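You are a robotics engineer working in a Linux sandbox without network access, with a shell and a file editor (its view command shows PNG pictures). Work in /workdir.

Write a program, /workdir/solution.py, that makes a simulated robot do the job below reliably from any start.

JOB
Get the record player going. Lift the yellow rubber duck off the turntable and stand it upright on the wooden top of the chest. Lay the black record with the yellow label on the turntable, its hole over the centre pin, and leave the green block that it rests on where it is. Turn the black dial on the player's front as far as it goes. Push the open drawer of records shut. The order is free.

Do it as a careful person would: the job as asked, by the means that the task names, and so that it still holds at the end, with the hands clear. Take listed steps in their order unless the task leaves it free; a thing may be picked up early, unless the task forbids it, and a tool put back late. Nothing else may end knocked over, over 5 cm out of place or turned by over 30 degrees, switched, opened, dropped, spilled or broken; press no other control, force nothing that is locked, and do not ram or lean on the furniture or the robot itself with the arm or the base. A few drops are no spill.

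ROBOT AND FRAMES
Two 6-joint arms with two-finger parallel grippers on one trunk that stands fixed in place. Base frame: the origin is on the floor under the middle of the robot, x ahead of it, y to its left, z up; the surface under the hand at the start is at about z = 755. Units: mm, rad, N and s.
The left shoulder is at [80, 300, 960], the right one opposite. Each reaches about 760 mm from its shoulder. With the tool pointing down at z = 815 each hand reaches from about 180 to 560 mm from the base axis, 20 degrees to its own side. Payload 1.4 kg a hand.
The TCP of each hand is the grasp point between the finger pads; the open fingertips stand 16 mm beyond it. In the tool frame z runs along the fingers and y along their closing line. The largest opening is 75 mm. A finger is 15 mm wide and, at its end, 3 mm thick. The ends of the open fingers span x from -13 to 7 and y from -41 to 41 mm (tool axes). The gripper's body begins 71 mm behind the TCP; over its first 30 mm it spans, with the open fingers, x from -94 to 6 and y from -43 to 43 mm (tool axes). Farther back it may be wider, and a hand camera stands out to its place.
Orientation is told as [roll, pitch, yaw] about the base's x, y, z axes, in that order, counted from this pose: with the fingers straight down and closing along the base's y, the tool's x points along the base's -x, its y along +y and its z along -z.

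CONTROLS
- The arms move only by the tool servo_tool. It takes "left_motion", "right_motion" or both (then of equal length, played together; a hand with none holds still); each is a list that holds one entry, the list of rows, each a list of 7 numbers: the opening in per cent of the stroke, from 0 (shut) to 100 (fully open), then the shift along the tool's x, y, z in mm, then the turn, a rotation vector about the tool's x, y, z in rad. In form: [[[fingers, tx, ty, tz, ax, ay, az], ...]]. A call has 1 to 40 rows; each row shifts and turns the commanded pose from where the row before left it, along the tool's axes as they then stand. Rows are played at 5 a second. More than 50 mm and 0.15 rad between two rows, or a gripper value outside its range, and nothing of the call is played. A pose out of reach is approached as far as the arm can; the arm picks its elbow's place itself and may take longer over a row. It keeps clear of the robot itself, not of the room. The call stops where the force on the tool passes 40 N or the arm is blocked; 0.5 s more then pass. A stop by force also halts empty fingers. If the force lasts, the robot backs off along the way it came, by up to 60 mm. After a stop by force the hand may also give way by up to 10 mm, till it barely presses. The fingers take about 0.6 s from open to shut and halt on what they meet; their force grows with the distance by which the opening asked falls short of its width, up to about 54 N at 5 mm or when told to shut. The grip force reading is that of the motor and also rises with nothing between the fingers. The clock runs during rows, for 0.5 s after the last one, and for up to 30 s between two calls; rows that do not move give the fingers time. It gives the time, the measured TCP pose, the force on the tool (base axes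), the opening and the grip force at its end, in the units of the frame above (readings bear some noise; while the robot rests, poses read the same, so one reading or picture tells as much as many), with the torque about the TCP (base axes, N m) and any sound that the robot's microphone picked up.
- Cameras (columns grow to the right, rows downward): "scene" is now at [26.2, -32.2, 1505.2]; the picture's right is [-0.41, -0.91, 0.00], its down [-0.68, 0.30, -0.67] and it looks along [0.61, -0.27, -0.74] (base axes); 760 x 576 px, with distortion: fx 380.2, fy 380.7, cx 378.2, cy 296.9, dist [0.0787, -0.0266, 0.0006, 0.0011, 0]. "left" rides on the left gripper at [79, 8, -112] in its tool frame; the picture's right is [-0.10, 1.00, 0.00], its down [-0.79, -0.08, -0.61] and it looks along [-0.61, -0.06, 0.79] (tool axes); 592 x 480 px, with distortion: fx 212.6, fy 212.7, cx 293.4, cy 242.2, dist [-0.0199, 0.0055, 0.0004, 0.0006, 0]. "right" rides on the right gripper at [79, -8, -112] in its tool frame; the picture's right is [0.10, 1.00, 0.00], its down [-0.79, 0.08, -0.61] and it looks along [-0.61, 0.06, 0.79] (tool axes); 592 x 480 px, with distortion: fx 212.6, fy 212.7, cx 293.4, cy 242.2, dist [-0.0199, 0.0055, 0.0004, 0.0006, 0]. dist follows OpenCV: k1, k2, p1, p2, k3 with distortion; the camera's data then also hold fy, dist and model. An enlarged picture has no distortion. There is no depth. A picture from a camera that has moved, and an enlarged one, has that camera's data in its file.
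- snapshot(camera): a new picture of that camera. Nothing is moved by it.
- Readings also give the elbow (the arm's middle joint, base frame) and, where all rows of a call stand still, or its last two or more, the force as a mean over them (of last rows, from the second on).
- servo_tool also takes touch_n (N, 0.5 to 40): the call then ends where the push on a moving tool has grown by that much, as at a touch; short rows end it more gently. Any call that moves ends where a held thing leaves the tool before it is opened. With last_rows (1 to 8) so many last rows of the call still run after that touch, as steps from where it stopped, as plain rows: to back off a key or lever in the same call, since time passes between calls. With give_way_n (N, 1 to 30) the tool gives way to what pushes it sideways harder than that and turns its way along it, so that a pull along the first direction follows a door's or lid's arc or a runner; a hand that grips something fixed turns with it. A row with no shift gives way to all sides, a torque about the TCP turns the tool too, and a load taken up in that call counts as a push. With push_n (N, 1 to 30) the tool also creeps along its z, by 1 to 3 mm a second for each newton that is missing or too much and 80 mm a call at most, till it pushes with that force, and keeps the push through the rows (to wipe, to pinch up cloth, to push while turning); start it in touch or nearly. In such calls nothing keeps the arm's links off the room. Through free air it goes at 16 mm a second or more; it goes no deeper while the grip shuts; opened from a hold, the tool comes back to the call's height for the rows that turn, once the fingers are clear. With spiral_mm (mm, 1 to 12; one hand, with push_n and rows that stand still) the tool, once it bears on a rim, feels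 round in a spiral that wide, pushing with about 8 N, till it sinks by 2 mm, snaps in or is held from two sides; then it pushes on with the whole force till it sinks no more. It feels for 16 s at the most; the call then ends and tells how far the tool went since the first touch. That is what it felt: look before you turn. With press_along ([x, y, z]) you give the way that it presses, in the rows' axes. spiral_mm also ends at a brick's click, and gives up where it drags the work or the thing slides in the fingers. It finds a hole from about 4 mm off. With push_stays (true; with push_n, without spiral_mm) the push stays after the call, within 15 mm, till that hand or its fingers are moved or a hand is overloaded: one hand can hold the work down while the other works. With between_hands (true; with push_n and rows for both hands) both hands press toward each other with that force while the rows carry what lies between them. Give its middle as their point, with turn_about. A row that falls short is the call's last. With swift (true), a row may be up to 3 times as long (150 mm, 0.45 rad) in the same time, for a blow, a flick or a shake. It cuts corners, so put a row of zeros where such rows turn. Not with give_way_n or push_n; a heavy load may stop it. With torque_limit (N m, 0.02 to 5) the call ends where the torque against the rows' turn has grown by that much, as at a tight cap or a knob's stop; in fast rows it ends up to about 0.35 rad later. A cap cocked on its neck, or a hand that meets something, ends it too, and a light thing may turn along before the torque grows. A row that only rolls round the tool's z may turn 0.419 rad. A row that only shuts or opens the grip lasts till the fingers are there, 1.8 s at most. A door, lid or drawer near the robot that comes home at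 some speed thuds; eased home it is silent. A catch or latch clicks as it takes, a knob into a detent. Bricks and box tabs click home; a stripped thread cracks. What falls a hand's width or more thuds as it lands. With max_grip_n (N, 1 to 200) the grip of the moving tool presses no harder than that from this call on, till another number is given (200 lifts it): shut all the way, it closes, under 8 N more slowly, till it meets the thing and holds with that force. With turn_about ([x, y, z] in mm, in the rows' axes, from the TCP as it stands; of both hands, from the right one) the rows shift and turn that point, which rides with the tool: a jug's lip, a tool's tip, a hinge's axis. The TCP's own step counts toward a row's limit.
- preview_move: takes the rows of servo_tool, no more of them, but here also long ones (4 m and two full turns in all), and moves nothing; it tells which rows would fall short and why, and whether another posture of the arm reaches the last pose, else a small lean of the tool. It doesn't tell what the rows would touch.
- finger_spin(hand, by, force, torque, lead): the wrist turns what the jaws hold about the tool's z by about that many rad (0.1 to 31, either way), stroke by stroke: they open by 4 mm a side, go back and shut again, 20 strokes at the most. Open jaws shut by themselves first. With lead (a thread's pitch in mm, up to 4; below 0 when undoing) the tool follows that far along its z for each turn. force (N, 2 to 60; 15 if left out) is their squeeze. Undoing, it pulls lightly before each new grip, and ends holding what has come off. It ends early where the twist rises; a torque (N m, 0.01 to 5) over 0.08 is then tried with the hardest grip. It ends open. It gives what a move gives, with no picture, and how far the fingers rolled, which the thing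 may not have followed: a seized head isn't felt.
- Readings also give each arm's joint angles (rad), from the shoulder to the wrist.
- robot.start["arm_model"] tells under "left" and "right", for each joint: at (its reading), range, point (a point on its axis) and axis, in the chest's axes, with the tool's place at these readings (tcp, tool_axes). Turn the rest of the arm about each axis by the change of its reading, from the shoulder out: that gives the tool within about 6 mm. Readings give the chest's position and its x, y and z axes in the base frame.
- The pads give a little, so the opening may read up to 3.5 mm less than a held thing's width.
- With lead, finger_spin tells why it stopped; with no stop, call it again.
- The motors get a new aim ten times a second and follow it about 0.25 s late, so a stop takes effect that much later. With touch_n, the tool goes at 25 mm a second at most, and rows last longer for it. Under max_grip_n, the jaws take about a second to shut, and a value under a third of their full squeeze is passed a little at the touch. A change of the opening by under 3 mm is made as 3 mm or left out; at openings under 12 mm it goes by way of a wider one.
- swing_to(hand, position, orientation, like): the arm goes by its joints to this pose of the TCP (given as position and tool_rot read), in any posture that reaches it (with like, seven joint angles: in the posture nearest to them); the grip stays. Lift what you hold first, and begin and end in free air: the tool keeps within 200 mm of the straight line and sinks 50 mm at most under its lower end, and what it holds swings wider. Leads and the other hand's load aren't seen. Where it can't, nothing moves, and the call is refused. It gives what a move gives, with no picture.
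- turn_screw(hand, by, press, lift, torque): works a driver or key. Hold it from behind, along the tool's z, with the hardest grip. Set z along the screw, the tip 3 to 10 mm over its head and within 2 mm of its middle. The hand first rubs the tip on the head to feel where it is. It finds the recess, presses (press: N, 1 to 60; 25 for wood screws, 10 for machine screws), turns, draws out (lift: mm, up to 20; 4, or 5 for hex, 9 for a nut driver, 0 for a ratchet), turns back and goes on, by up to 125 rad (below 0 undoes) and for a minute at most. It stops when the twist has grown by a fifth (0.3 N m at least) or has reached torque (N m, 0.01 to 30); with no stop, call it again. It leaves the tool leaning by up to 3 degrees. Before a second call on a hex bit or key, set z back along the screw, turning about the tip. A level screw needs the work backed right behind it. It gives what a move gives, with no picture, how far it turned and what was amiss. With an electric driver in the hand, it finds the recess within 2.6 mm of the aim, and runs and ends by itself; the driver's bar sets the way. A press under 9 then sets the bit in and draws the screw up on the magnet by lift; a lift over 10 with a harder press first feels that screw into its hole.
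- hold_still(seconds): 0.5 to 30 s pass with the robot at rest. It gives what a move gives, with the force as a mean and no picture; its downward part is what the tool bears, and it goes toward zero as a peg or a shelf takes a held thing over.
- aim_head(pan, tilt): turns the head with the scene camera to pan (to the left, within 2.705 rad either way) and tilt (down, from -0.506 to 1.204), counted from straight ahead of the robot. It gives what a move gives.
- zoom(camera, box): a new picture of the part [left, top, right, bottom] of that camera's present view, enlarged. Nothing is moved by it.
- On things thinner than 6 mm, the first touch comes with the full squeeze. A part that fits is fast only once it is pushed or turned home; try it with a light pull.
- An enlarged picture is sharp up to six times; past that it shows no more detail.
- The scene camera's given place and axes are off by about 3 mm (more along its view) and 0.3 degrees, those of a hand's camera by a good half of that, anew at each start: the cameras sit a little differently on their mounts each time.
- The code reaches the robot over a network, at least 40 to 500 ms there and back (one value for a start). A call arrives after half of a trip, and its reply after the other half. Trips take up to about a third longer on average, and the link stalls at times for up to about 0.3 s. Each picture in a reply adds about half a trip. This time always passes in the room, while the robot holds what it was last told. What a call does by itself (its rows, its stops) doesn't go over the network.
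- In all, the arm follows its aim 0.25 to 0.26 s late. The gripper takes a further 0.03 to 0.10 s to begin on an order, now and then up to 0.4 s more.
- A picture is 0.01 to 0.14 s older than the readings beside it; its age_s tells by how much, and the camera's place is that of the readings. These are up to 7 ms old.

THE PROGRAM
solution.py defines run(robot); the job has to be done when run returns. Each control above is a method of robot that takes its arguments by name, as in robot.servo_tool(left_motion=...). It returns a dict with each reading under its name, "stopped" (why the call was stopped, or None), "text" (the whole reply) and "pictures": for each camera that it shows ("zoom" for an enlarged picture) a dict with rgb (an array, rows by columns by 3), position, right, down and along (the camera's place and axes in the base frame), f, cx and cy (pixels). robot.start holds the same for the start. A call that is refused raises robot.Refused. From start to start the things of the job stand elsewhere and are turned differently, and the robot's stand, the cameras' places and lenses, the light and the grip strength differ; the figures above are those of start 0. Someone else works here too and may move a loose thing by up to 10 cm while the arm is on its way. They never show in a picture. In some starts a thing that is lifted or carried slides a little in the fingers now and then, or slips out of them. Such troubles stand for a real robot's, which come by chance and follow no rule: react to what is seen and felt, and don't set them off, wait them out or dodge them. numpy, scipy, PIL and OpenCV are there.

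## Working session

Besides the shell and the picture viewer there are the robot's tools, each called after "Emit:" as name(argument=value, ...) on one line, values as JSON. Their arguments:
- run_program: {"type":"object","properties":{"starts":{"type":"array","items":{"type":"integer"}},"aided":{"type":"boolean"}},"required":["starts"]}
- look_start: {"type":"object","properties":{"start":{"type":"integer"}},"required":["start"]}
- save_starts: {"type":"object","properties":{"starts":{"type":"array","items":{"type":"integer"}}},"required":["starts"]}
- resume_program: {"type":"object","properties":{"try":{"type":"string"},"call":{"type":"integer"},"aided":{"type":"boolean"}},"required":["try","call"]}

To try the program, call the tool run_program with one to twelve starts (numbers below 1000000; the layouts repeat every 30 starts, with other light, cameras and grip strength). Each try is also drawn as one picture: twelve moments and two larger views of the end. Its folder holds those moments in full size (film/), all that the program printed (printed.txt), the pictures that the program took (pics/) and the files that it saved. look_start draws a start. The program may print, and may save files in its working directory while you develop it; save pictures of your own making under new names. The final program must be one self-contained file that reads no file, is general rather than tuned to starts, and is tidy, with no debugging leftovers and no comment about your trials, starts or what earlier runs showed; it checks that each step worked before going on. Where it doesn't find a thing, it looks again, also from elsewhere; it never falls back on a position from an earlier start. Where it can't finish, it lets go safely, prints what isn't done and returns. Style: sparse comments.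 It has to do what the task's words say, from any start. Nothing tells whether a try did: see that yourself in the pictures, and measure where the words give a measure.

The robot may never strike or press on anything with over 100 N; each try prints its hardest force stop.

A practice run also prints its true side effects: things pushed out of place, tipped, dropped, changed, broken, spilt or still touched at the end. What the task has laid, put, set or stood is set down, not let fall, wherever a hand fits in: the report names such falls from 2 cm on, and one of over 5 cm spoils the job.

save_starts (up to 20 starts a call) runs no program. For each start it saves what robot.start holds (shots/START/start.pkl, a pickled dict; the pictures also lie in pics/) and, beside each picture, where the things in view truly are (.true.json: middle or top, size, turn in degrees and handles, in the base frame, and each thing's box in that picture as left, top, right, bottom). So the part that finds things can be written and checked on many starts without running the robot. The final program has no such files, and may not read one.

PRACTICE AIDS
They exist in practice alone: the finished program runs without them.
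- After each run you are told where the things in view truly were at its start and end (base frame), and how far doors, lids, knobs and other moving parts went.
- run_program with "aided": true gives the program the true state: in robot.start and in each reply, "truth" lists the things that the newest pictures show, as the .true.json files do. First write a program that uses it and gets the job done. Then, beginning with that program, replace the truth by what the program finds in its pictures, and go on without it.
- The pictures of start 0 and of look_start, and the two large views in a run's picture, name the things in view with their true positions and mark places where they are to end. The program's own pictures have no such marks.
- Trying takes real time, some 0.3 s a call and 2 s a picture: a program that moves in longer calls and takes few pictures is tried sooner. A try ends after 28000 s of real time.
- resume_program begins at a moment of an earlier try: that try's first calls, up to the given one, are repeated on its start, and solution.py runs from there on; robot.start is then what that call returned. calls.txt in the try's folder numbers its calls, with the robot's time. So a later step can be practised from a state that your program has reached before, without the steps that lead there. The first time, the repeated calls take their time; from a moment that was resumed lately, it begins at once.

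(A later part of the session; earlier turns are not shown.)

View /workdir/dev/t.jpg

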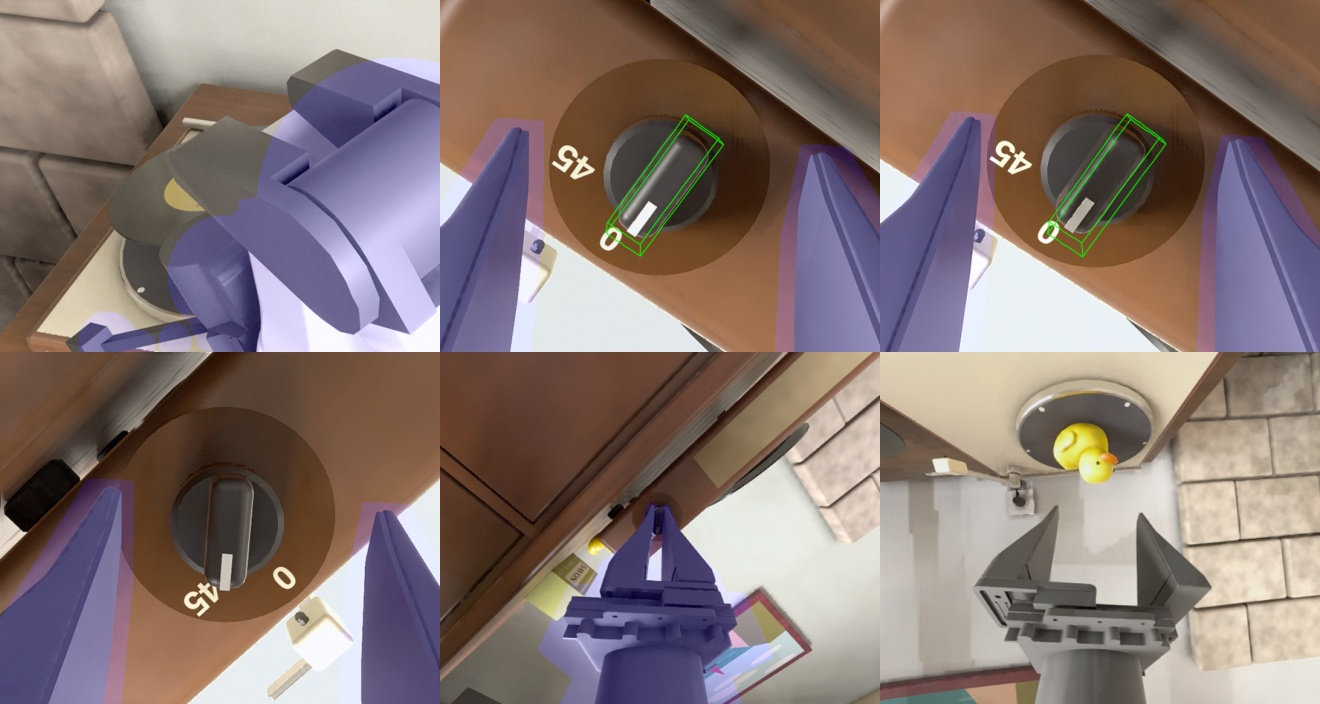

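```bash
cd /workdir/dev; ls; wc -l src/*; cat mk.sh; cat src/a_arm.py
```

```text
ba.py
base.py
build.sh
c1.py
c2.py
d1.py
exp1.py
exp2.py
f1.txt
f2.txt
fake.py
g1.py
g2.py
g3.py
g4.py
g5.py
g6.py
geo.py
hook.py
k1.pkl
k1.py
k2.py
k3.py
kin.py
lg.py
m0.jpg
m1.jpg
m2.jpg
m3.jpg
m4.jpg
main.py
mk.sh
mont.py
motion.py
p1.py
p2.py
s1.py
s2.py
s3.py
src
src_v1
t.jpg
t1.py
t2.py
t3.py
t4.py
table.py
tile.py
truth.py
v1.py
views.pkl
vis.py
  290 src/a_arm.py
  349 src/b_see.py
  523 src/c_job.py
 1162 total
#!/bin/bash
cd /workdir/dev; cat src/a_arm.py src/b_see.py src/c_job.py > main.py; cat main.py "$@" > ../solution.py
"""Gets the record player going: duck off, record on, drawer shut, dial turned.

Work is planned in the player's frame: origin on the chest top under the centre
pin, x to the right seen from the front, y towards the wall, z up (mm).
"""
import cv2
import numpy as np
from scipy.ndimage import binary_fill_holes, gaussian_filter1d
from scipy.optimize import least_squares
from scipy.spatial.transform import Rotation as Rot

rad = np.radians
EYE = np.eye(3)
RIGHT, BACK, UP = EYE


class Hitch(Exception):
    """A step did not go as planned."""


def unit(v):
    return v / np.linalg.norm(v, axis=-1, keepdims=True)


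def turn(vector):
    return Rot.from_rotvec(vector).as_matrix()


def angle_between(a, b):
    return Rot.from_matrix(np.swapaxes(a, -1, -2) @ b).magnitude()


def variances(*sigmas):
    return np.diag(np.square(sigmas, dtype=float))


def combinations(*values):
    return [g.ravel() for g in np.meshgrid(*values, indexing='ij')]


def tool_axes(heading, pitch, roll):
    """Fingers along heading, pitched down; at roll 0 the camera hangs underneath."""
    heading, pitch, roll = np.broadcast_arrays(heading, pitch, roll)
    z = np.stack([np.cos(heading) * np.cos(pitch), np.sin(heading) * np.cos(pitch), -np.sin(pitch)], -1)
    level = np.stack([-np.sin(heading), np.cos(heading), 0 * heading], -1)
    x = np.cos(roll)[..., None] * np.cross(level, z) + np.sin(roll)[..., None] * level
    return np.stack([x, np.cross(z, x), z], -1)


# ---------------------------------------------------------------- arms

SIDE = {'left': 1., 'right': -1.}
LOW = np.array([-2.583, -1.536, 0.035, -1.536, 0.035, -2.059])
HIGH = np.array([3.019, 2.059, 3.054, 1.536, 3.107, 2.059])
FRICTION = np.array([0.005, 0.011, 0.008, 0.006, 0.008, 0.006])
DOUBT = np.array([.015, .02, .02, .06, .03, .06, .004, .007, .006, .012, .01, .008, .006, .006, .006, 9, 9, 7])
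UPPER, FORE, BEND = 264., np.hypot(245, 60), np.arctan2(60, 245)
WRIST, HAND, OFFSET, STROKE = 74., 166.3, 44., 75.
CAMERA = np.array([79., -8., -112.])


def forward(side, q):
    """TCP, tool axes and the points along the arm, in the base frame."""
    a = -side * q[..., 0]
    out = np.stack([np.cos(a), np.sin(a), 0 * a], -1)

    def dipped(t):
        return np.cos(t)[..., None] * out - np.sin(t)[..., None] * UP

    fore = q[..., 1] + q[..., 2] - np.pi / 2
    pitch = fore + q[..., 3]
    shoulder = np.array([60, 300 * side, 960]) + 20 * out
    elbow = shoulder + UPPER * dipped(q[..., 1] - np.pi / 2)
    knuckle = elbow + FORE * dipped(fore - BEND)
    wrist = knuckle + WRIST * dipped(pitch)
    yaw, roll = side * (q[..., 4:5] - np.pi / 2), -side * q[..., 5:6]
    under = dipped(pitch + np.pi / 2)
    z = np.cos(yaw) * dipped(pitch) + np.sin(yaw) * np.cross(UP, out)
    x = np.cos(roll) * under + np.sin(roll) * np.cross(z, under)
    axes = np.stack([x, np.cross(z, x), z], -1)
    return wrist + HAND * z + OFFSET * x, axes, (shoulder, elbow, knuckle, wrist, under)


def inverse(side, p, axes):
    """Joint angles for a pose, and the reach that is left over."""
    x, z = axes[..., 0], axes[..., 2]
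    wrist = p - HAND * z - OFFSET * x - [60, 300 * side, 960]
    a = np.arctan2(wrist[..., 1], wrist[..., 0])
    out = np.stack([np.cos(a), np.sin(a), 0 * a], -1)
    yaw = np.arcsin(np.clip((z * np.cross(UP, out)).sum(-1), -1, 1))
    pitch = np.arctan2(-z[..., 2], (z * out).sum(-1))
    ahead = (wrist * out).sum(-1) - 20 - WRIST * np.cos(pitch)
    above = wrist[..., 2] + WRIST * np.sin(pitch)
    span = np.hypot(ahead, above)
    bend = np.arccos(np.clip((span ** 2 - UPPER ** 2 - FORE ** 2) / (2 * UPPER * FORE), -1, 1))
    lean = np.arctan2(ahead, above) - np.arctan2(FORE * np.sin(bend), UPPER + FORE * np.cos(bend))
    under = -np.sin(pitch)[..., None] * out - np.cos(pitch)[..., None] * UP
    roll = np.arctan2((x * np.cross(z, under)).sum(-1), (x * under).sum(-1))
    q = [-side * a, lean, bend + BEND, pitch - lean - bend - BEND + np.pi / 2, np.pi / 2 + side * yaw, -side * roll]
    return np.stack(q, -1), UPPER + FORE - span


def joint_margin(q):
    return np.minimum(q - LOW, HIGH - q).min(-1)


def allowed(q):
    """Keeps the joints in range and the elbow on its side of full stretch."""
    return np.clip(q, LOW + 0.004 + [0, 0, BEND, 0, 0, 0], HIGH - 0.004)


def gripper_balls(side, width):
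    """Rows of x, y, z, radius in tool axes, and 1 for what is meant to touch things."""
    balls = [(-OFFSET, 0, z, 30, 0) for z in (-105, -125, -145, -166)]
    balls += [(-86, 0, -105, 14, 0), (79, 8 * side, -121, 17, 0)]
    balls += [(x, 8 * side, -131, 8, 0) for x in (5, 30, 55)]
    for s in (1, -1):
        for z, back, thick in ((12, -7, 3), (-8, -22, 5), (-28, -43, 9), (-45, -63, 17), (-62, -88, 25)):
            balls += [(x, s * (width + thick) / 2, z, thick / 2, z > -30) for x in np.linspace(back, 5, 2 - back // 30)]
        balls += [(x, s * 37, z, 6, 0) for x in (-89, -59, -29, 1) for z in (-76, -87)]
    return np.array(balls, float)


class Arm:
    """Takes and gives true poses in the player's frame.

    error is a Kalman estimate of what the readings miss: lasting joint offsets,
    joint offsets that change with the posture, and a turn and shift of the whole arm.
    """

    def __init__(self, robot, name):
        self.robot, self.name, self.side = robot, name, SIDE[name]
        self.reply = robot.start
        self.origin, self.frame = np.zeros(3), EYE
        self.error, self.doubt = np.zeros(18), np.diag(DOUBT ** 2)
        self.aim = self.q
        self.opening = STROKE
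        self.load = None

    @property
    def q(self):
        return np.array(self.reply[self.name + '_joint angles'])[[0, 1, 3, 4, 5, 6]]

    @property
    def width(self):
        return self.reply[self.name + '_width']

    @property
    def force(self):
        return np.array(self.reply[self.name + '_contact_force']) @ self.frame

    @property
    def shoulder(self):
        return (np.array([60, 300 * self.side, 960]) - self.origin) @ self.frame

    def pose(self, q=None, error=None):
        e = self.error if error is None else error
        p, axes, _ = forward(self.side, (self.q if q is None else q) + e[:6] + e[6:12])
        frame = self.frame @ turn(e[12:15])
        return (p - self.origin) @ frame + e[15:], frame.T @ axes

    def solve(self, p, axes):
        e = self.error
        frame = self.frame @ turn(e[12:15])
        q, slack = inverse(self.side, self.origin + (p - e[15:]) @ frame.T, frame @ axes)
        return q - e[:6] - e[6:12], slack

    def sensitivity(self, q):
        """How each error turns and shifts the hand's camera."""
        p, axes = self.pose(q)
        columns = []
        for step in 1e-4 * np.eye(18):
            moved, turned = self.pose(q, self.error + step)
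            swing = Rot.from_matrix(turned @ np.swapaxes(axes, -1, -2)).as_rotvec()
            columns.append(np.concatenate([swing, moved - p + (turned - axes) @ CAMERA], -1))
        return 1e4 * np.stack(columns, -1)

    def spread(self, q):
        effect = self.sensitivity(q)
        return effect @ self.doubt @ np.swapaxes(effect, -1, -2) + variances(.002, .002, .002, .7, .7, .7)

    def learn(self, correction, information):
        """Takes in a turn and shift of the hand's camera that was fitted with spread as its prior."""
        spread = self.spread(self.q)
        gain = self.doubt @ self.sensitivity(self.q).T @ np.linalg.inv(spread)
        self.error = self.error + gain @ correction
        self.doubt = self.doubt - gain @ (spread - np.linalg.inv(information + np.linalg.inv(spread))) @ gain.T

    def fade(self, travel):
        keep = np.repeat([1, np.exp(-travel / 2), 1], 6)
        self.error = self.error * keep
        self.doubt = self.doubt * np.outer(keep, keep) + np.diag((1 - keep ** 2) * DOUBT ** 2)

    def balls(self, q, opening=None, load=None, whole=False):
        """Centres, radii and touch flags of balls that cover the arm and its load."""
        p, axes = self.pose(q)
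        shoulder, elbow, knuckle, wrist, under = forward(self.side, q)[2]
        hand = gripper_balls(self.side, max(self.opening, self.width) if opening is None else opening)
        load = self.load if load is None else load
        if load is not None:
            hand = np.vstack([hand, np.c_[load, np.ones(len(load))]])
        links = [(wrist - 38 * under, 33), (wrist - 62 * under, 33), ((wrist + knuckle) / 2, 36)]
        links += [(knuckle + (elbow - knuckle) * t, 40) for t in (0, .2, .4, .6)]
        if whole:
            links += [(elbow + (end - elbow) * t, 58) for end in (shoulder, knuckle) for t in np.linspace(0, 1, 7)]
        centres = p[..., None, :] + hand[:, :3] @ np.swapaxes(axes, -1, -2)
        joints = (np.stack([c for c, _ in links], -2) - self.origin) @ self.frame + self.error[15:]
        return (np.concatenate([centres, joints], -2), np.r_[hand[:, 3], [r for _, r in links]],
                np.r_[hand[:, 4], np.zeros(len(links))] > 0)

    def send(self, aims, openings=None, **options):
        """Plays rows through the given joint aims; returns why they were stopped, if they were."""
        p, axes, _ = forward(self.side, np.array([self.aim, *aims]))
        openings = [self.opening] * len(aims) if openings is None else openings
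        rows = [np.r_[100 * w / STROKE, a.T @ d, Rot.from_matrix(a.T @ b).as_rotvec()].tolist()
                for w, d, a, b in zip(openings, np.diff(p, axis=0), axes, axes[1:])]
        before = self.q
        try:
            self.reply = self.robot.servo_tool(**{self.name + '_motion': [rows]}, **options)
        except self.robot.Refused as refusal:
            raise Hitch(f'a move was refused: {refusal}')
        self.fade(np.linalg.norm(self.q - before))
        self.aim = self.q if self.reply['stopped'] or 'out of reach' in self.reply['text'] else aims[-1]
        return self.reply['stopped']

    def grip(self, opening, rows=1, **options):
        openings = np.linspace(np.clip(self.width, 0, STROKE), opening, rows + 1)[1:]
        self.opening = opening
        self.send([self.aim] * rows, openings, **options)

    def between(self, start, goal, step):
        p, axes, _ = forward(self.side, np.linspace(start, goal, 9))
        length = 8 * np.linalg.norm(np.diff(p, axis=0), axis=1).max()
        sweep = 8 * angle_between(axes[:-1], axes[1:]).max()
        count = int(max(length, 300 * sweep, 250 * np.abs(goal - start).max()) / step) + 1
        return list(np.linspace(start, goal, count + 1)[1:])

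    def follow(self, path, step=30., may_stop=False, **options):
        """Goes through joint waypoints, leading each joint by its friction."""
        last, aims = self.q, [self.aim]
        lead = np.clip(self.aim - last, -FRICTION, FRICTION)
        for goal in path:
            for q in self.between(last, goal, step):
                lead = np.clip(lead + 2 * (q - last), -FRICTION, FRICTION)
                aims += self.between(aims[-1], allowed(q + lead), 42)
                last = q
        for i in range(1, len(aims), 40):
            stopped = self.send(aims[i:i + 40], **options)
            if stopped and not may_stop:
                raise Hitch(f'the {self.name} arm was {stopped}')
            if stopped:
                return stopped

    def settle(self, p, axes, within):
        """Leads the joints that friction has left short, but never so far that the hand would press hard."""
        for _ in range(4):
            now, now_axes = self.pose()
            if np.linalg.norm(now - p) + 60 * angle_between(now_axes, axes) < within:
                break
            goal = allowed(self.solve(p, axes)[0])
            way, lead = np.sign(goal - self.q), self.aim - self.q
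            needed = np.clip(way * lead, 0.6 * FRICTION, 2.5 * FRICTION)
            aim = np.where(np.abs(goal - self.q) > 0.0015, goal + way * needed, self.aim)
            if self.send(self.between(self.aim, allowed(aim), 10)):
                raise Hitch(f'the {self.name} arm was {self.reply["stopped"]}')

    def trace(self, p, axes, step, **options):
        path, slack = self.solve(p, axes)
        if slack[-1] < -15 or joint_margin(path[-1]) < -0.08:
            raise Hitch('a pose is out of reach')
        path = allowed(path)
        if np.abs(np.diff(np.vstack([self.q, path]), axis=0)).max() > 0.6:
            path = path[-1:]
        return self.follow(path, step * 1.2, **options)

    def line(self, goal, goal_axes=None, step=15., within=None, **options):
        p, axes = self.pose()
        goal_axes = axes if goal_axes is None else goal_axes
        swing = Rot.from_matrix(goal_axes @ axes.T).as_rotvec()
        count = int(max(np.linalg.norm(goal - p), 300 * np.linalg.norm(swing)) / step) + 1
        t = np.linspace(0, 1, count + 1)[1:, None]
        stopped = self.trace(p + t * (goal - p), turn(t * swing) @ axes, step, **options)
        if within and not stopped:
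            self.settle(goal, goal_axes, within)
        return stopped

    def urge(self, shift, step=4.):
        """Shifts the command, not the hand: in touch, this presses harder."""
        p, axes = self.pose(self.aim)
        return self.send(self.between(self.aim, allowed(self.solve(p + shift, axes)[0]), step))
```

```bash
cd /workdir/dev; cat src/b_see.py
```

```text
# ---------------------------------------------------------------- the things

DECK, MAT, BLOCK = 70.4, 84., 60.
RECORD, LABEL, HOLE = 87.5, 43.9, 19.
DIAL = np.array([145., -146., 40.])
DRAWER_FRONT = -162.
DUCK = np.array([[-3., 0., 20.3, 34., 35.5, 20.2], [15.4, 0., 53.6, 20.4, 20.4, 20.8], [-29., 0., 23., 12., 27., 16.]])
HEAD = DUCK[1, :3]


def outline(corners, face, step):
    """Edge points of a bright patch: place, tangent, way to the bright side, surface normal."""
    corners, rows = np.array(corners, float), []
    for a, b in zip(corners, np.roll(corners, -1, 0)):
        along, count = unit(b - a), max(3, int(np.linalg.norm(b - a) / step))
        inward = np.cross(face, along)
        inward *= np.sign(inward @ (corners.mean(0) - a))
        rows += [[a + (b - a) * (i + .5) / count, along, inward, face] for i in range(count)]
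    return np.array(rows)


def ring(radius, z, bright_side, count):
    a = (np.arange(count) + .5) * 2 * np.pi / count
    out = np.stack([np.cos(a), np.sin(a), 0 * a], 1)
    return np.stack([radius * out + z * UP, np.cross(UP, out), bright_side * out, np.tile(UP, (count, 1))], 1)


def front_patch(x0, x1, z0, z1, y, step):
    return outline([(x0, y, z0), (x1, y, z0), (x1, y, z1), (x0, y, z1)], -BACK, step)


PLAYER_EDGES = np.concatenate([
    outline([(-120.3, -125.1, DECK), (200.1, -125.1, DECK), (200.1, 125.1, DECK), (-120.3, 125.1, DECK)], UP, 7),
    ring(96, MAT, 1, 100), front_patch(-110.2, 80.3, 19.6, 60.4, -135.6, 6)])
LABEL_EDGES = np.concatenate([ring(LABEL, 0, -1, 80), ring(HOLE, 0, 1, 30)])
TAG_EDGES = front_patch(-29.5, 56.5, -78.5, -58, DRAWER_FRONT - 0.7, 4)
TONE_ARM = np.array([(155, y, 112 - y / 8, 9) for y in range(-10, 120, 12)] + [(156, -30, 115, 24), (155, 85, 92, 20)])


def floor_under(p):
    if np.hypot(p[0], p[1]) < 100:
        return MAT
    return DECK if -130 < p[0] < 210 and abs(p[1]) < 135 else 0.


def over_chest(p, inset=0.):
    return -208 + inset < p[0] < 668 - inset and -165 + inset < p[1] < 268 - inset


def box_distance(points, low, high):
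    d = np.maximum(np.array(low) - points, points - np.array(high))
    return np.linalg.norm(np.maximum(d, 0), axis=-1) + np.minimum(d.max(-1), 0)


def post_distance(points, centre, radius, bottom, top):
    flat = np.stack([np.linalg.norm(points[..., :2] - centre[:2], axis=-1), points[..., 2]], -1)
    return box_distance(flat, (-radius, bottom), (radius, top))


# ---------------------------------------------------------------- seeing

def sample(image, uv):
    flat = np.asarray(uv, np.float32).reshape(-1, 2)
    grid = np.concatenate([flat, np.zeros((-len(flat) % 512, 2), np.float32)]).reshape(-1, 512, 2)
    out = cv2.remap(image, grid, None, cv2.INTER_LINEAR)
    return out.reshape(-1, *image.shape[2:])[:len(flat)].reshape(*uv.shape[:-1], *image.shape[2:])


class View:
    """A picture with its camera; free is 0 where the robot hides the room."""

    def __init__(self, picture, white=None):
        rgb = picture['rgb'].astype(np.float32)
        if white is None:
            pixels = rgb[::4, ::4].reshape(-1, 3)
            pale = pixels[pixels.min(1) >= np.percentile(pixels.min(1), 65)]
            white = np.median(pale, 0) + 1
        self.white = white / white.mean()
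        self.rgb = cv2.GaussianBlur(rgb / self.white, (0, 0), 0.6)
        self.grey = np.ascontiguousarray(self.rgb[..., 1])
        self.chroma = np.maximum(self.rgb[..., :2].min(2) - self.rgb[..., 2], 0)
        self.yellow = self.chroma / (self.rgb.max(2) + 15)
        self.position = np.array(picture['position'], float)
        self.axes = np.array([picture['right'], picture['down'], picture['along']], float).T
        self.focal = np.array([picture['f'], picture.get('fy', picture['f'])])
        self.centre = np.array([picture['cx'], picture['cy']])
        self.dist = np.array(picture.get('dist', [0] * 5), float)
        self.size = np.array(rgb.shape[1::-1])
        self.free = np.ones(rgb.shape[:2], np.float32)

    def project(self, points):
        d = (points - self.position) @ self.axes
        x, y = (np.clip(d[..., i] / np.maximum(d[..., 2], 1), -2.5, 2.5) for i in (0, 1))
        r, (k1, k2, p1, p2, _) = x * x + y * y, self.dist
        s = 1 + k1 * np.minimum(r, 2.5) + k2 * np.minimum(r, 2.5) ** 2
        bent = [x * s + 2 * p1 * x * y + p2 * (r + 2 * x * x), y * s + p1 * (r + 2 * y * y) + 2 * p2 * x * y]
        return self.centre + self.focal * np.stack(bent, -1)

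    def rays(self, uv):
        flat = (np.asarray(uv, float).reshape(-1, 1, 2) - self.centre) / self.focal
        xy = cv2.undistortPoints(flat, EYE, self.dist).reshape(-1, 2)
        return unit(np.c_[xy, np.ones(len(xy))] @ self.axes.T)

    def at_height(self, ray, z):
        return self.position + ray * (z - self.position[2]) / min(ray[2], -1e-3)

    def hide_balls(self, centres, radii):
        depth = (centres - self.position) @ self.axes[:, 2]
        for uv, d, r in zip(self.project(centres), depth, radii):
            if d > 1.5 * r:
                cv2.circle(self.free, (int(uv[0]), int(uv[1])), int(self.focal[0] * (r + 4) / d), 0, -1)

    def hide_hull(self, points):
        points = points[unit(points - self.position) @ self.axes[:, 2] > 0.2]
        if len(points) > 2:
            cv2.fillConvexPoly(self.free, cv2.convexHull(self.project(points).astype(np.int32)), 0)

    def hide_gripper(self, p, axes, width):
        parts = [[(x, y, z) for x in (-96, 8) for y in (-43, 43) for z in (-69, -95)],
                 [(x, y, z) for x in (-76, -12) for y in (-31, 31) for z in (-90, -150)]]
        finger = ((13, -8, 4), (-28, -45, 10), (-58, -90, 27), (-78, -96, 28))
        for s in (1, -1):
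            for pair in zip(finger, finger[1:]):
                parts.append([(x, s * (width / 2 + y), z) for z, back, t in pair for x in (back, 10) for y in (-1, t)])
        for part in parts:
            self.hide_hull(p + np.array(part) @ axes.T)
        self.free = cv2.erode(self.free, np.ones((int(self.focal[0] / 100) * 2 + 1,) * 2))

    def yellow_blobs(self, level):
        """Pixel lists of the yellow patches, largest first."""
        mask = (self.yellow > level) & (self.chroma > 14) & (self.free > 0)
        mask = cv2.morphologyEx(mask.astype(np.uint8), cv2.MORPH_CLOSE, np.ones((3, 3)))
        _, labels, stats, _ = cv2.connectedComponentsWithStats(mask)
        order = [i for i in np.argsort(-stats[:, 4]) if i and stats[i, 4] > 30]
        return [np.argwhere(labels == i)[:, ::-1] for i in order[:25]]


class EdgeFit:
    """Moves an edge model, by a turn about pivot and a shift, onto the edges of a picture."""

    def __init__(self, view, image, free, edges, pivot, spread):
        self.view, self.image, self.free, self.edges, self.pivot = view, image, free, edges, pivot
        self.root, self.stiffness = np.linalg.cholesky(spread).T, np.linalg.inv(spread)
        self.x, self.support, self.seen, self.information = np.zeros(6), 0., 0, np.zeros((6, 6))

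    def strain(self, x):
        return (x @ self.stiffness * x).sum(-1)

    def move(self, points, x=None):
        x = self.x if x is None else x
        return (points - self.pivot) @ np.swapaxes(turn(x[..., :3]), -1, -2) + (self.pivot + x[..., 3:])[..., None, :]

    def undo(self, p, axes):
        back = turn(-self.x[:3])
        return self.pivot + back @ (p - self.pivot - self.x[3:]), back @ axes

    def visible(self, x):
        view, points = self.view, self.move(self.edges[:, 0], x)
        along, inward, face = (self.edges[:, i] @ turn(x[:3]).T for i in (1, 2, 3))
        uv, sight = view.project(points), unit(points - view.position)
        tangent = unit(view.project(points + 0.5 * along) - uv + 1e-9)
        normal = tangent[:, ::-1] * [-1, 1]
        normal *= np.sign(((view.project(points + 0.5 * inward) - uv) * normal).sum(1))[:, None]
        ok = (sight @ view.axes[:, 2] > 0.4) & ((sight * face).sum(1) < -0.02)
        ok &= (uv > 3).all(1) & (uv < view.size - 4).all(1) & (sample(self.free, uv) > 0.99)
        return self.edges[ok, 0], uv[ok], tangent[ok], normal[ok]

    def offsets(self, uv, tangent, normal, reach):
        blur = max(0.8, reach / 6)
        s = np.arange(-reach - 3, reach + 3.01, 0.5)
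        line = uv[:, None] + normal[:, None] * s[:, None]
        profile = np.mean([sample(self.image, line + k * tangent[:, None]) for k in (-1.5, 0, 1.5)], 0)
        slope = 2 * gaussian_filter1d(profile, 2 * blur, order=1, axis=1)
        contrast = slope / (gaussian_filter1d(profile, 3 * blur, axis=1) + 12)
        peak = (slope >= np.roll(slope, 1, 1)) & (slope > np.roll(slope, -1, 1)) & (np.abs(s) <= reach)
        score = peak * np.minimum(contrast, 0.15 + 0.2 * contrast) * np.exp(-0.5 * (s / reach) ** 2)
        k, i = np.arange(len(uv)), np.clip(score.argmax(1), 1, len(s) - 2)
        a, b, c, found = slope[k, i - 1], slope[k, i], slope[k, i + 1], score[k, i] > 0
        offset = s[i] + found * 0.25 * (a - c) / np.minimum(a - 2 * b + c, -1e-6)
        return offset, found * np.clip((contrast[k, i] - 0.02) / 0.04, 0, 1)

    def polish(self, x, reaches):
        steps = np.array([1e-4] * 3 + [0.02] * 3)
        for reach in reaches:
            points, uv, tangent, normal = self.visible(x)
            if len(points) < 8:
                return x, 0., 0, np.zeros((6, 6))
            offset, trust = self.offsets(uv, tangent, normal, reach)
            jacobian = ((self.view.project(self.move(points, x + np.diag(steps))) - uv) * normal).sum(-1).T / steps
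            change = np.zeros(6)
            for k in range(1, 7):
                weight = trust / 4 / (1 + ((offset - jacobian @ change) / max(0.5, reach * 0.6 ** k)) ** 2) ** 2
                information = jacobian.T @ (jacobian * weight[:, None])
                change = np.linalg.solve(information + self.stiffness, jacobian.T @ (weight * offset) - self.stiffness @ x)
            x = x + change
        return x, (trust * np.exp(-0.5 * (offset - jacobian @ change) ** 2)).sum(), len(points), information

    def search(self, tries=3000, blur=3.5, reaches=(8, 5, 3, 2, 2)):
        points, _, _, normal = (part[::2] for part in self.visible(np.zeros(6)))
        if len(points) < 4:
            return self
        smooth = cv2.GaussianBlur(np.log(self.image + 15), (0, 0), blur)
        slope = np.dstack([cv2.Sobel(smooth, cv2.CV_32F, 1, 0), cv2.Sobel(smooth, cv2.CV_32F, 0, 1)]) * blur / 8
        slope *= (self.free / (np.linalg.norm(slope, axis=2) + 0.1))[..., None]
        random = np.random.default_rng(0)

        def rate(x):
            match = (sample(slope, self.view.project(self.move(points, x))) * normal).sum(-1)
            return np.maximum(match, -0.1).mean(1) - 0.004 * self.strain(x)

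        x = random.normal(size=(tries, 6)) @ self.root
        x = x[np.argsort(-rate(x))[:24]]
        for scale in (.3, .2, .12):
            near = x[:, None] + random.normal(size=(24, 40, 6)) @ self.root * scale * (np.arange(40) > 0)[:, None]
            x = near[np.arange(24), rate(near.reshape(-1, 6)).reshape(24, 40).argmax(1)]
        fits = [self.polish(guess, reaches) for guess in [np.zeros(6), *x[np.argsort(-rate(x))[:5]]]]
        self.x, self.support, self.seen, self.information = max(fits, key=lambda f: f[1] - 0.5 * self.strain(f[0]))
        return self


def placed(edges, origin, axes):
    edges = edges @ axes.T
    edges[:, 0] += origin
    return edges


def fit_player(view, pivot, spread, origin=np.zeros(3), axes=EYE, **options):
    free = view.free * (cv2.dilate(view.yellow, np.ones((5, 5))) < 0.36)
    return EdgeFit(view, view.grey, free, placed(PLAYER_EDGES, origin, axes), pivot, spread).search(**options)


def find_player(view, top, cell=8.):
    """Matches the pale deck, dark mat and wooden rim in a plan view; returns support, origin, axes."""
    xs, ys = np.arange(-400, 1250, cell), np.arange(-1200, 1200, cell)
    plan = np.stack([*np.meshgrid(xs, ys), np.full((len(ys), len(xs)), top + 76)], -1)
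    ahead = unit(plan - view.position) @ view.axes[:, 2] > 0.55
    colour = np.log(sample(view.rgb, view.project(plan)) * ahead[..., None] + 15)
    light, red = colour[..., 1], colour[..., 0] - colour[..., 1]
    gx, gy = np.meshgrid(*[np.arange(-34, 35) * cell] * 2)
    radius, guesses = np.hypot(gx, gy), []

    def mean(image, mask):
        return cv2.filter2D(image, -1, (mask / mask.sum()).astype(np.float32))

    dark = mean(light, (radius < 90) & (radius > 45))
    for a in rad(np.arange(0, 360, 5)):
        x, y = gx * np.cos(a) + gy * np.sin(a), gy * np.cos(a) - gx * np.sin(a)
        outside = np.maximum(np.abs(x - 40) - 160, np.abs(y) - 125)
        deck, rim = (outside < -4) & (radius > 106), (outside > 4) & (outside < 30) & (y < 110)
        pale = mean(light, deck)
        spread = np.sqrt(np.maximum(mean(light * light, deck) - pale * pale, 0))
        score = pale - np.maximum(dark, mean(light, rim)) - 0.7 * spread
        score += 2 * np.minimum(mean(red, rim) - mean(red, deck), 0.3)
        i, j = np.unravel_index(score.argmax(), score.shape)
        guesses.append((score[i, j], np.array([xs[j], ys[i], top]), turn(a * UP)))
    found = []
    for sector in range(0, 72, 9):
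        _, origin, axes = max(guesses[sector:sector + 9], key=lambda g: g[0])
        fit = fit_player(view, origin, variances(.003, .003, .06, 10, 10, 6), origin, axes, tries=600, blur=2.)
        found.append((fit.support, origin + fit.x[3:], turn(fit.x[2] * UP) @ axes))
    return max(found, key=lambda f: f[0])


def duck_cover(view, rays, place, axes, softness):
    """How far each ray meets the duck, from 0 to 1."""
    eye, local, depth = (view.position - place) @ axes, rays @ axes, []
    for part in DUCK:
        a, b = (eye - part[:3]) / part[3:], unit(local / part[3:])
        depth.append((1 - np.sqrt(np.maximum(a @ a - (b @ a) ** 2, 0))) * part[3:].mean())
    return 0.5 + 0.5 * np.tanh(np.max(depth, 0) / softness)


def fit_duck(view, guess, sigma, yaws):
    """Fits the upright duck's outline to the yellow around guess; returns overlap, place, yaw."""
    middle = guess + 35 * UP
    sight = unit(middle - view.position)
    across = unit(np.cross(sight, UP))
    a, b = combinations(*[np.linspace(-75, 75, 56)] * 2)
    points = middle + np.outer(a, across) + np.outer(b, np.cross(sight, across))
    uv = view.project(points)
    yellow, free = sample(view.yellow, uv), sample(view.free, uv) > 0.99
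    level = np.percentile(yellow * free, 92)
    if level < 0.25:
        return 0., guess, 0.
    target = np.clip((yellow / level - 0.55) * 4 + 0.5, 0, 1)
    filled = binary_fill_holes(target.reshape(56, 56) > 0.5).ravel()
    target = np.where(filled & (target < 0.5), 1, target)[free]
    rays = unit(points[free] - view.position)

    def cover(x, softness):
        return duck_cover(view, rays, guess + x[:3], turn(x[3] * UP), softness)

    def solve(x, softness):
        return least_squares(lambda x: np.r_[cover(x, softness) - target, x[:3] / sigma], x,
                             x_scale=[1, 1, 1, .05], diff_step=None, max_nfev=12)

    rough = sorted((solve(np.array([0, 0, 0, yaw]), 3.) for yaw in yaws), key=lambda r: r.cost)
    x = min((solve(r.x, 1.5) for r in rough[:3]), key=lambda r: r.cost).x
    model = cover(x, 1.)
    return np.minimum(model, target).sum() / max(np.maximum(model, target).sum(), 450), guess + x[:3], x[3]


def find_duck(view):
    found = [(0., None, 0.)]
    for blob in view.yellow_blobs(0.3):
        ray = unit(view.rays(blob).mean(0))
        for floor in (MAT, DECK, 0.):
            guess = view.at_height(ray, floor + 32) - 32 * UP
            area = len(blob) * (np.linalg.norm(guess - view.position) / view.focal[0]) ** 2
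            if over_chest(guess) and floor_under(guess) == floor and 1200 < area < 20000:
                found.append(fit_duck(view, guess, [15, 15, 1], rad(np.arange(0, 360, 45))))
    return max(found, key=lambda f: f[0])


def fit_label(view, guess, spread, axes=EYE, **options):
    """Returns the share of the label's edge that was found, its centre and its normal."""
    fit = EdgeFit(view, view.chroma, view.free, placed(LABEL_EDGES, guess, axes), guess, spread).search(**options)
    return fit.support / len(LABEL_EDGES), guess + fit.x[3:], turn(fit.x[:3]) @ axes[:, 2]


def find_label(view, heights):
    """Tries each yellow patch as the label at the given heights; None is the height that its width tells."""
    found = [(0., None, UP)]
    for blob in view.yellow_blobs(0.2):
        rays = view.rays(blob)
        ray = unit(rays.mean(0))
        across = unit(np.cross(ray, UP))
        low, high = np.percentile(np.arctan2(rays @ across, rays @ ray), [0.5, 99.5])
        by_width = view.position + unit(ray + across * (low + high) / 2) * 0.97 * LABEL / np.sin((high - low) / 2 + 1e-4)
        if not -120 < by_width[2] < 200:
            continue
        for guess in [by_width if z is None else view.at_height(ray, z) for z in heights]:
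            if over_chest(guess, -30):
                found.append(fit_label(view, guess, variances(.04, .04, .001, 6, 6, 6), tries=500, blur=2.))
    return max(found, key=lambda f: f[0])



def drawer_gap(view):
    """How far the drawer stands open, told by its white tag; None where the tag is not seen."""
    gaps = np.arange(-10., 200.)
    points, inward = TAG_EDGES[:, 0] - gaps[:, None, None] * BACK, TAG_EDGES[:, 2]
    inside, outside = (view.project(points + 3 * s * inward) for s in (1, -1))
    contrast = np.log((sample(view.grey, inside) + 10) / (sample(view.grey, outside) + 10))
    score = (np.minimum(contrast, 0.4) * sample(view.free, outside)).mean(1)
    # The tags of the drawers below look like this one farther out, so the first match counts.
    matches = gaps[score > max(0.2, 0.8 * score.max())]
    return matches[matches < matches[0] + 8].mean() if len(matches) else None
```

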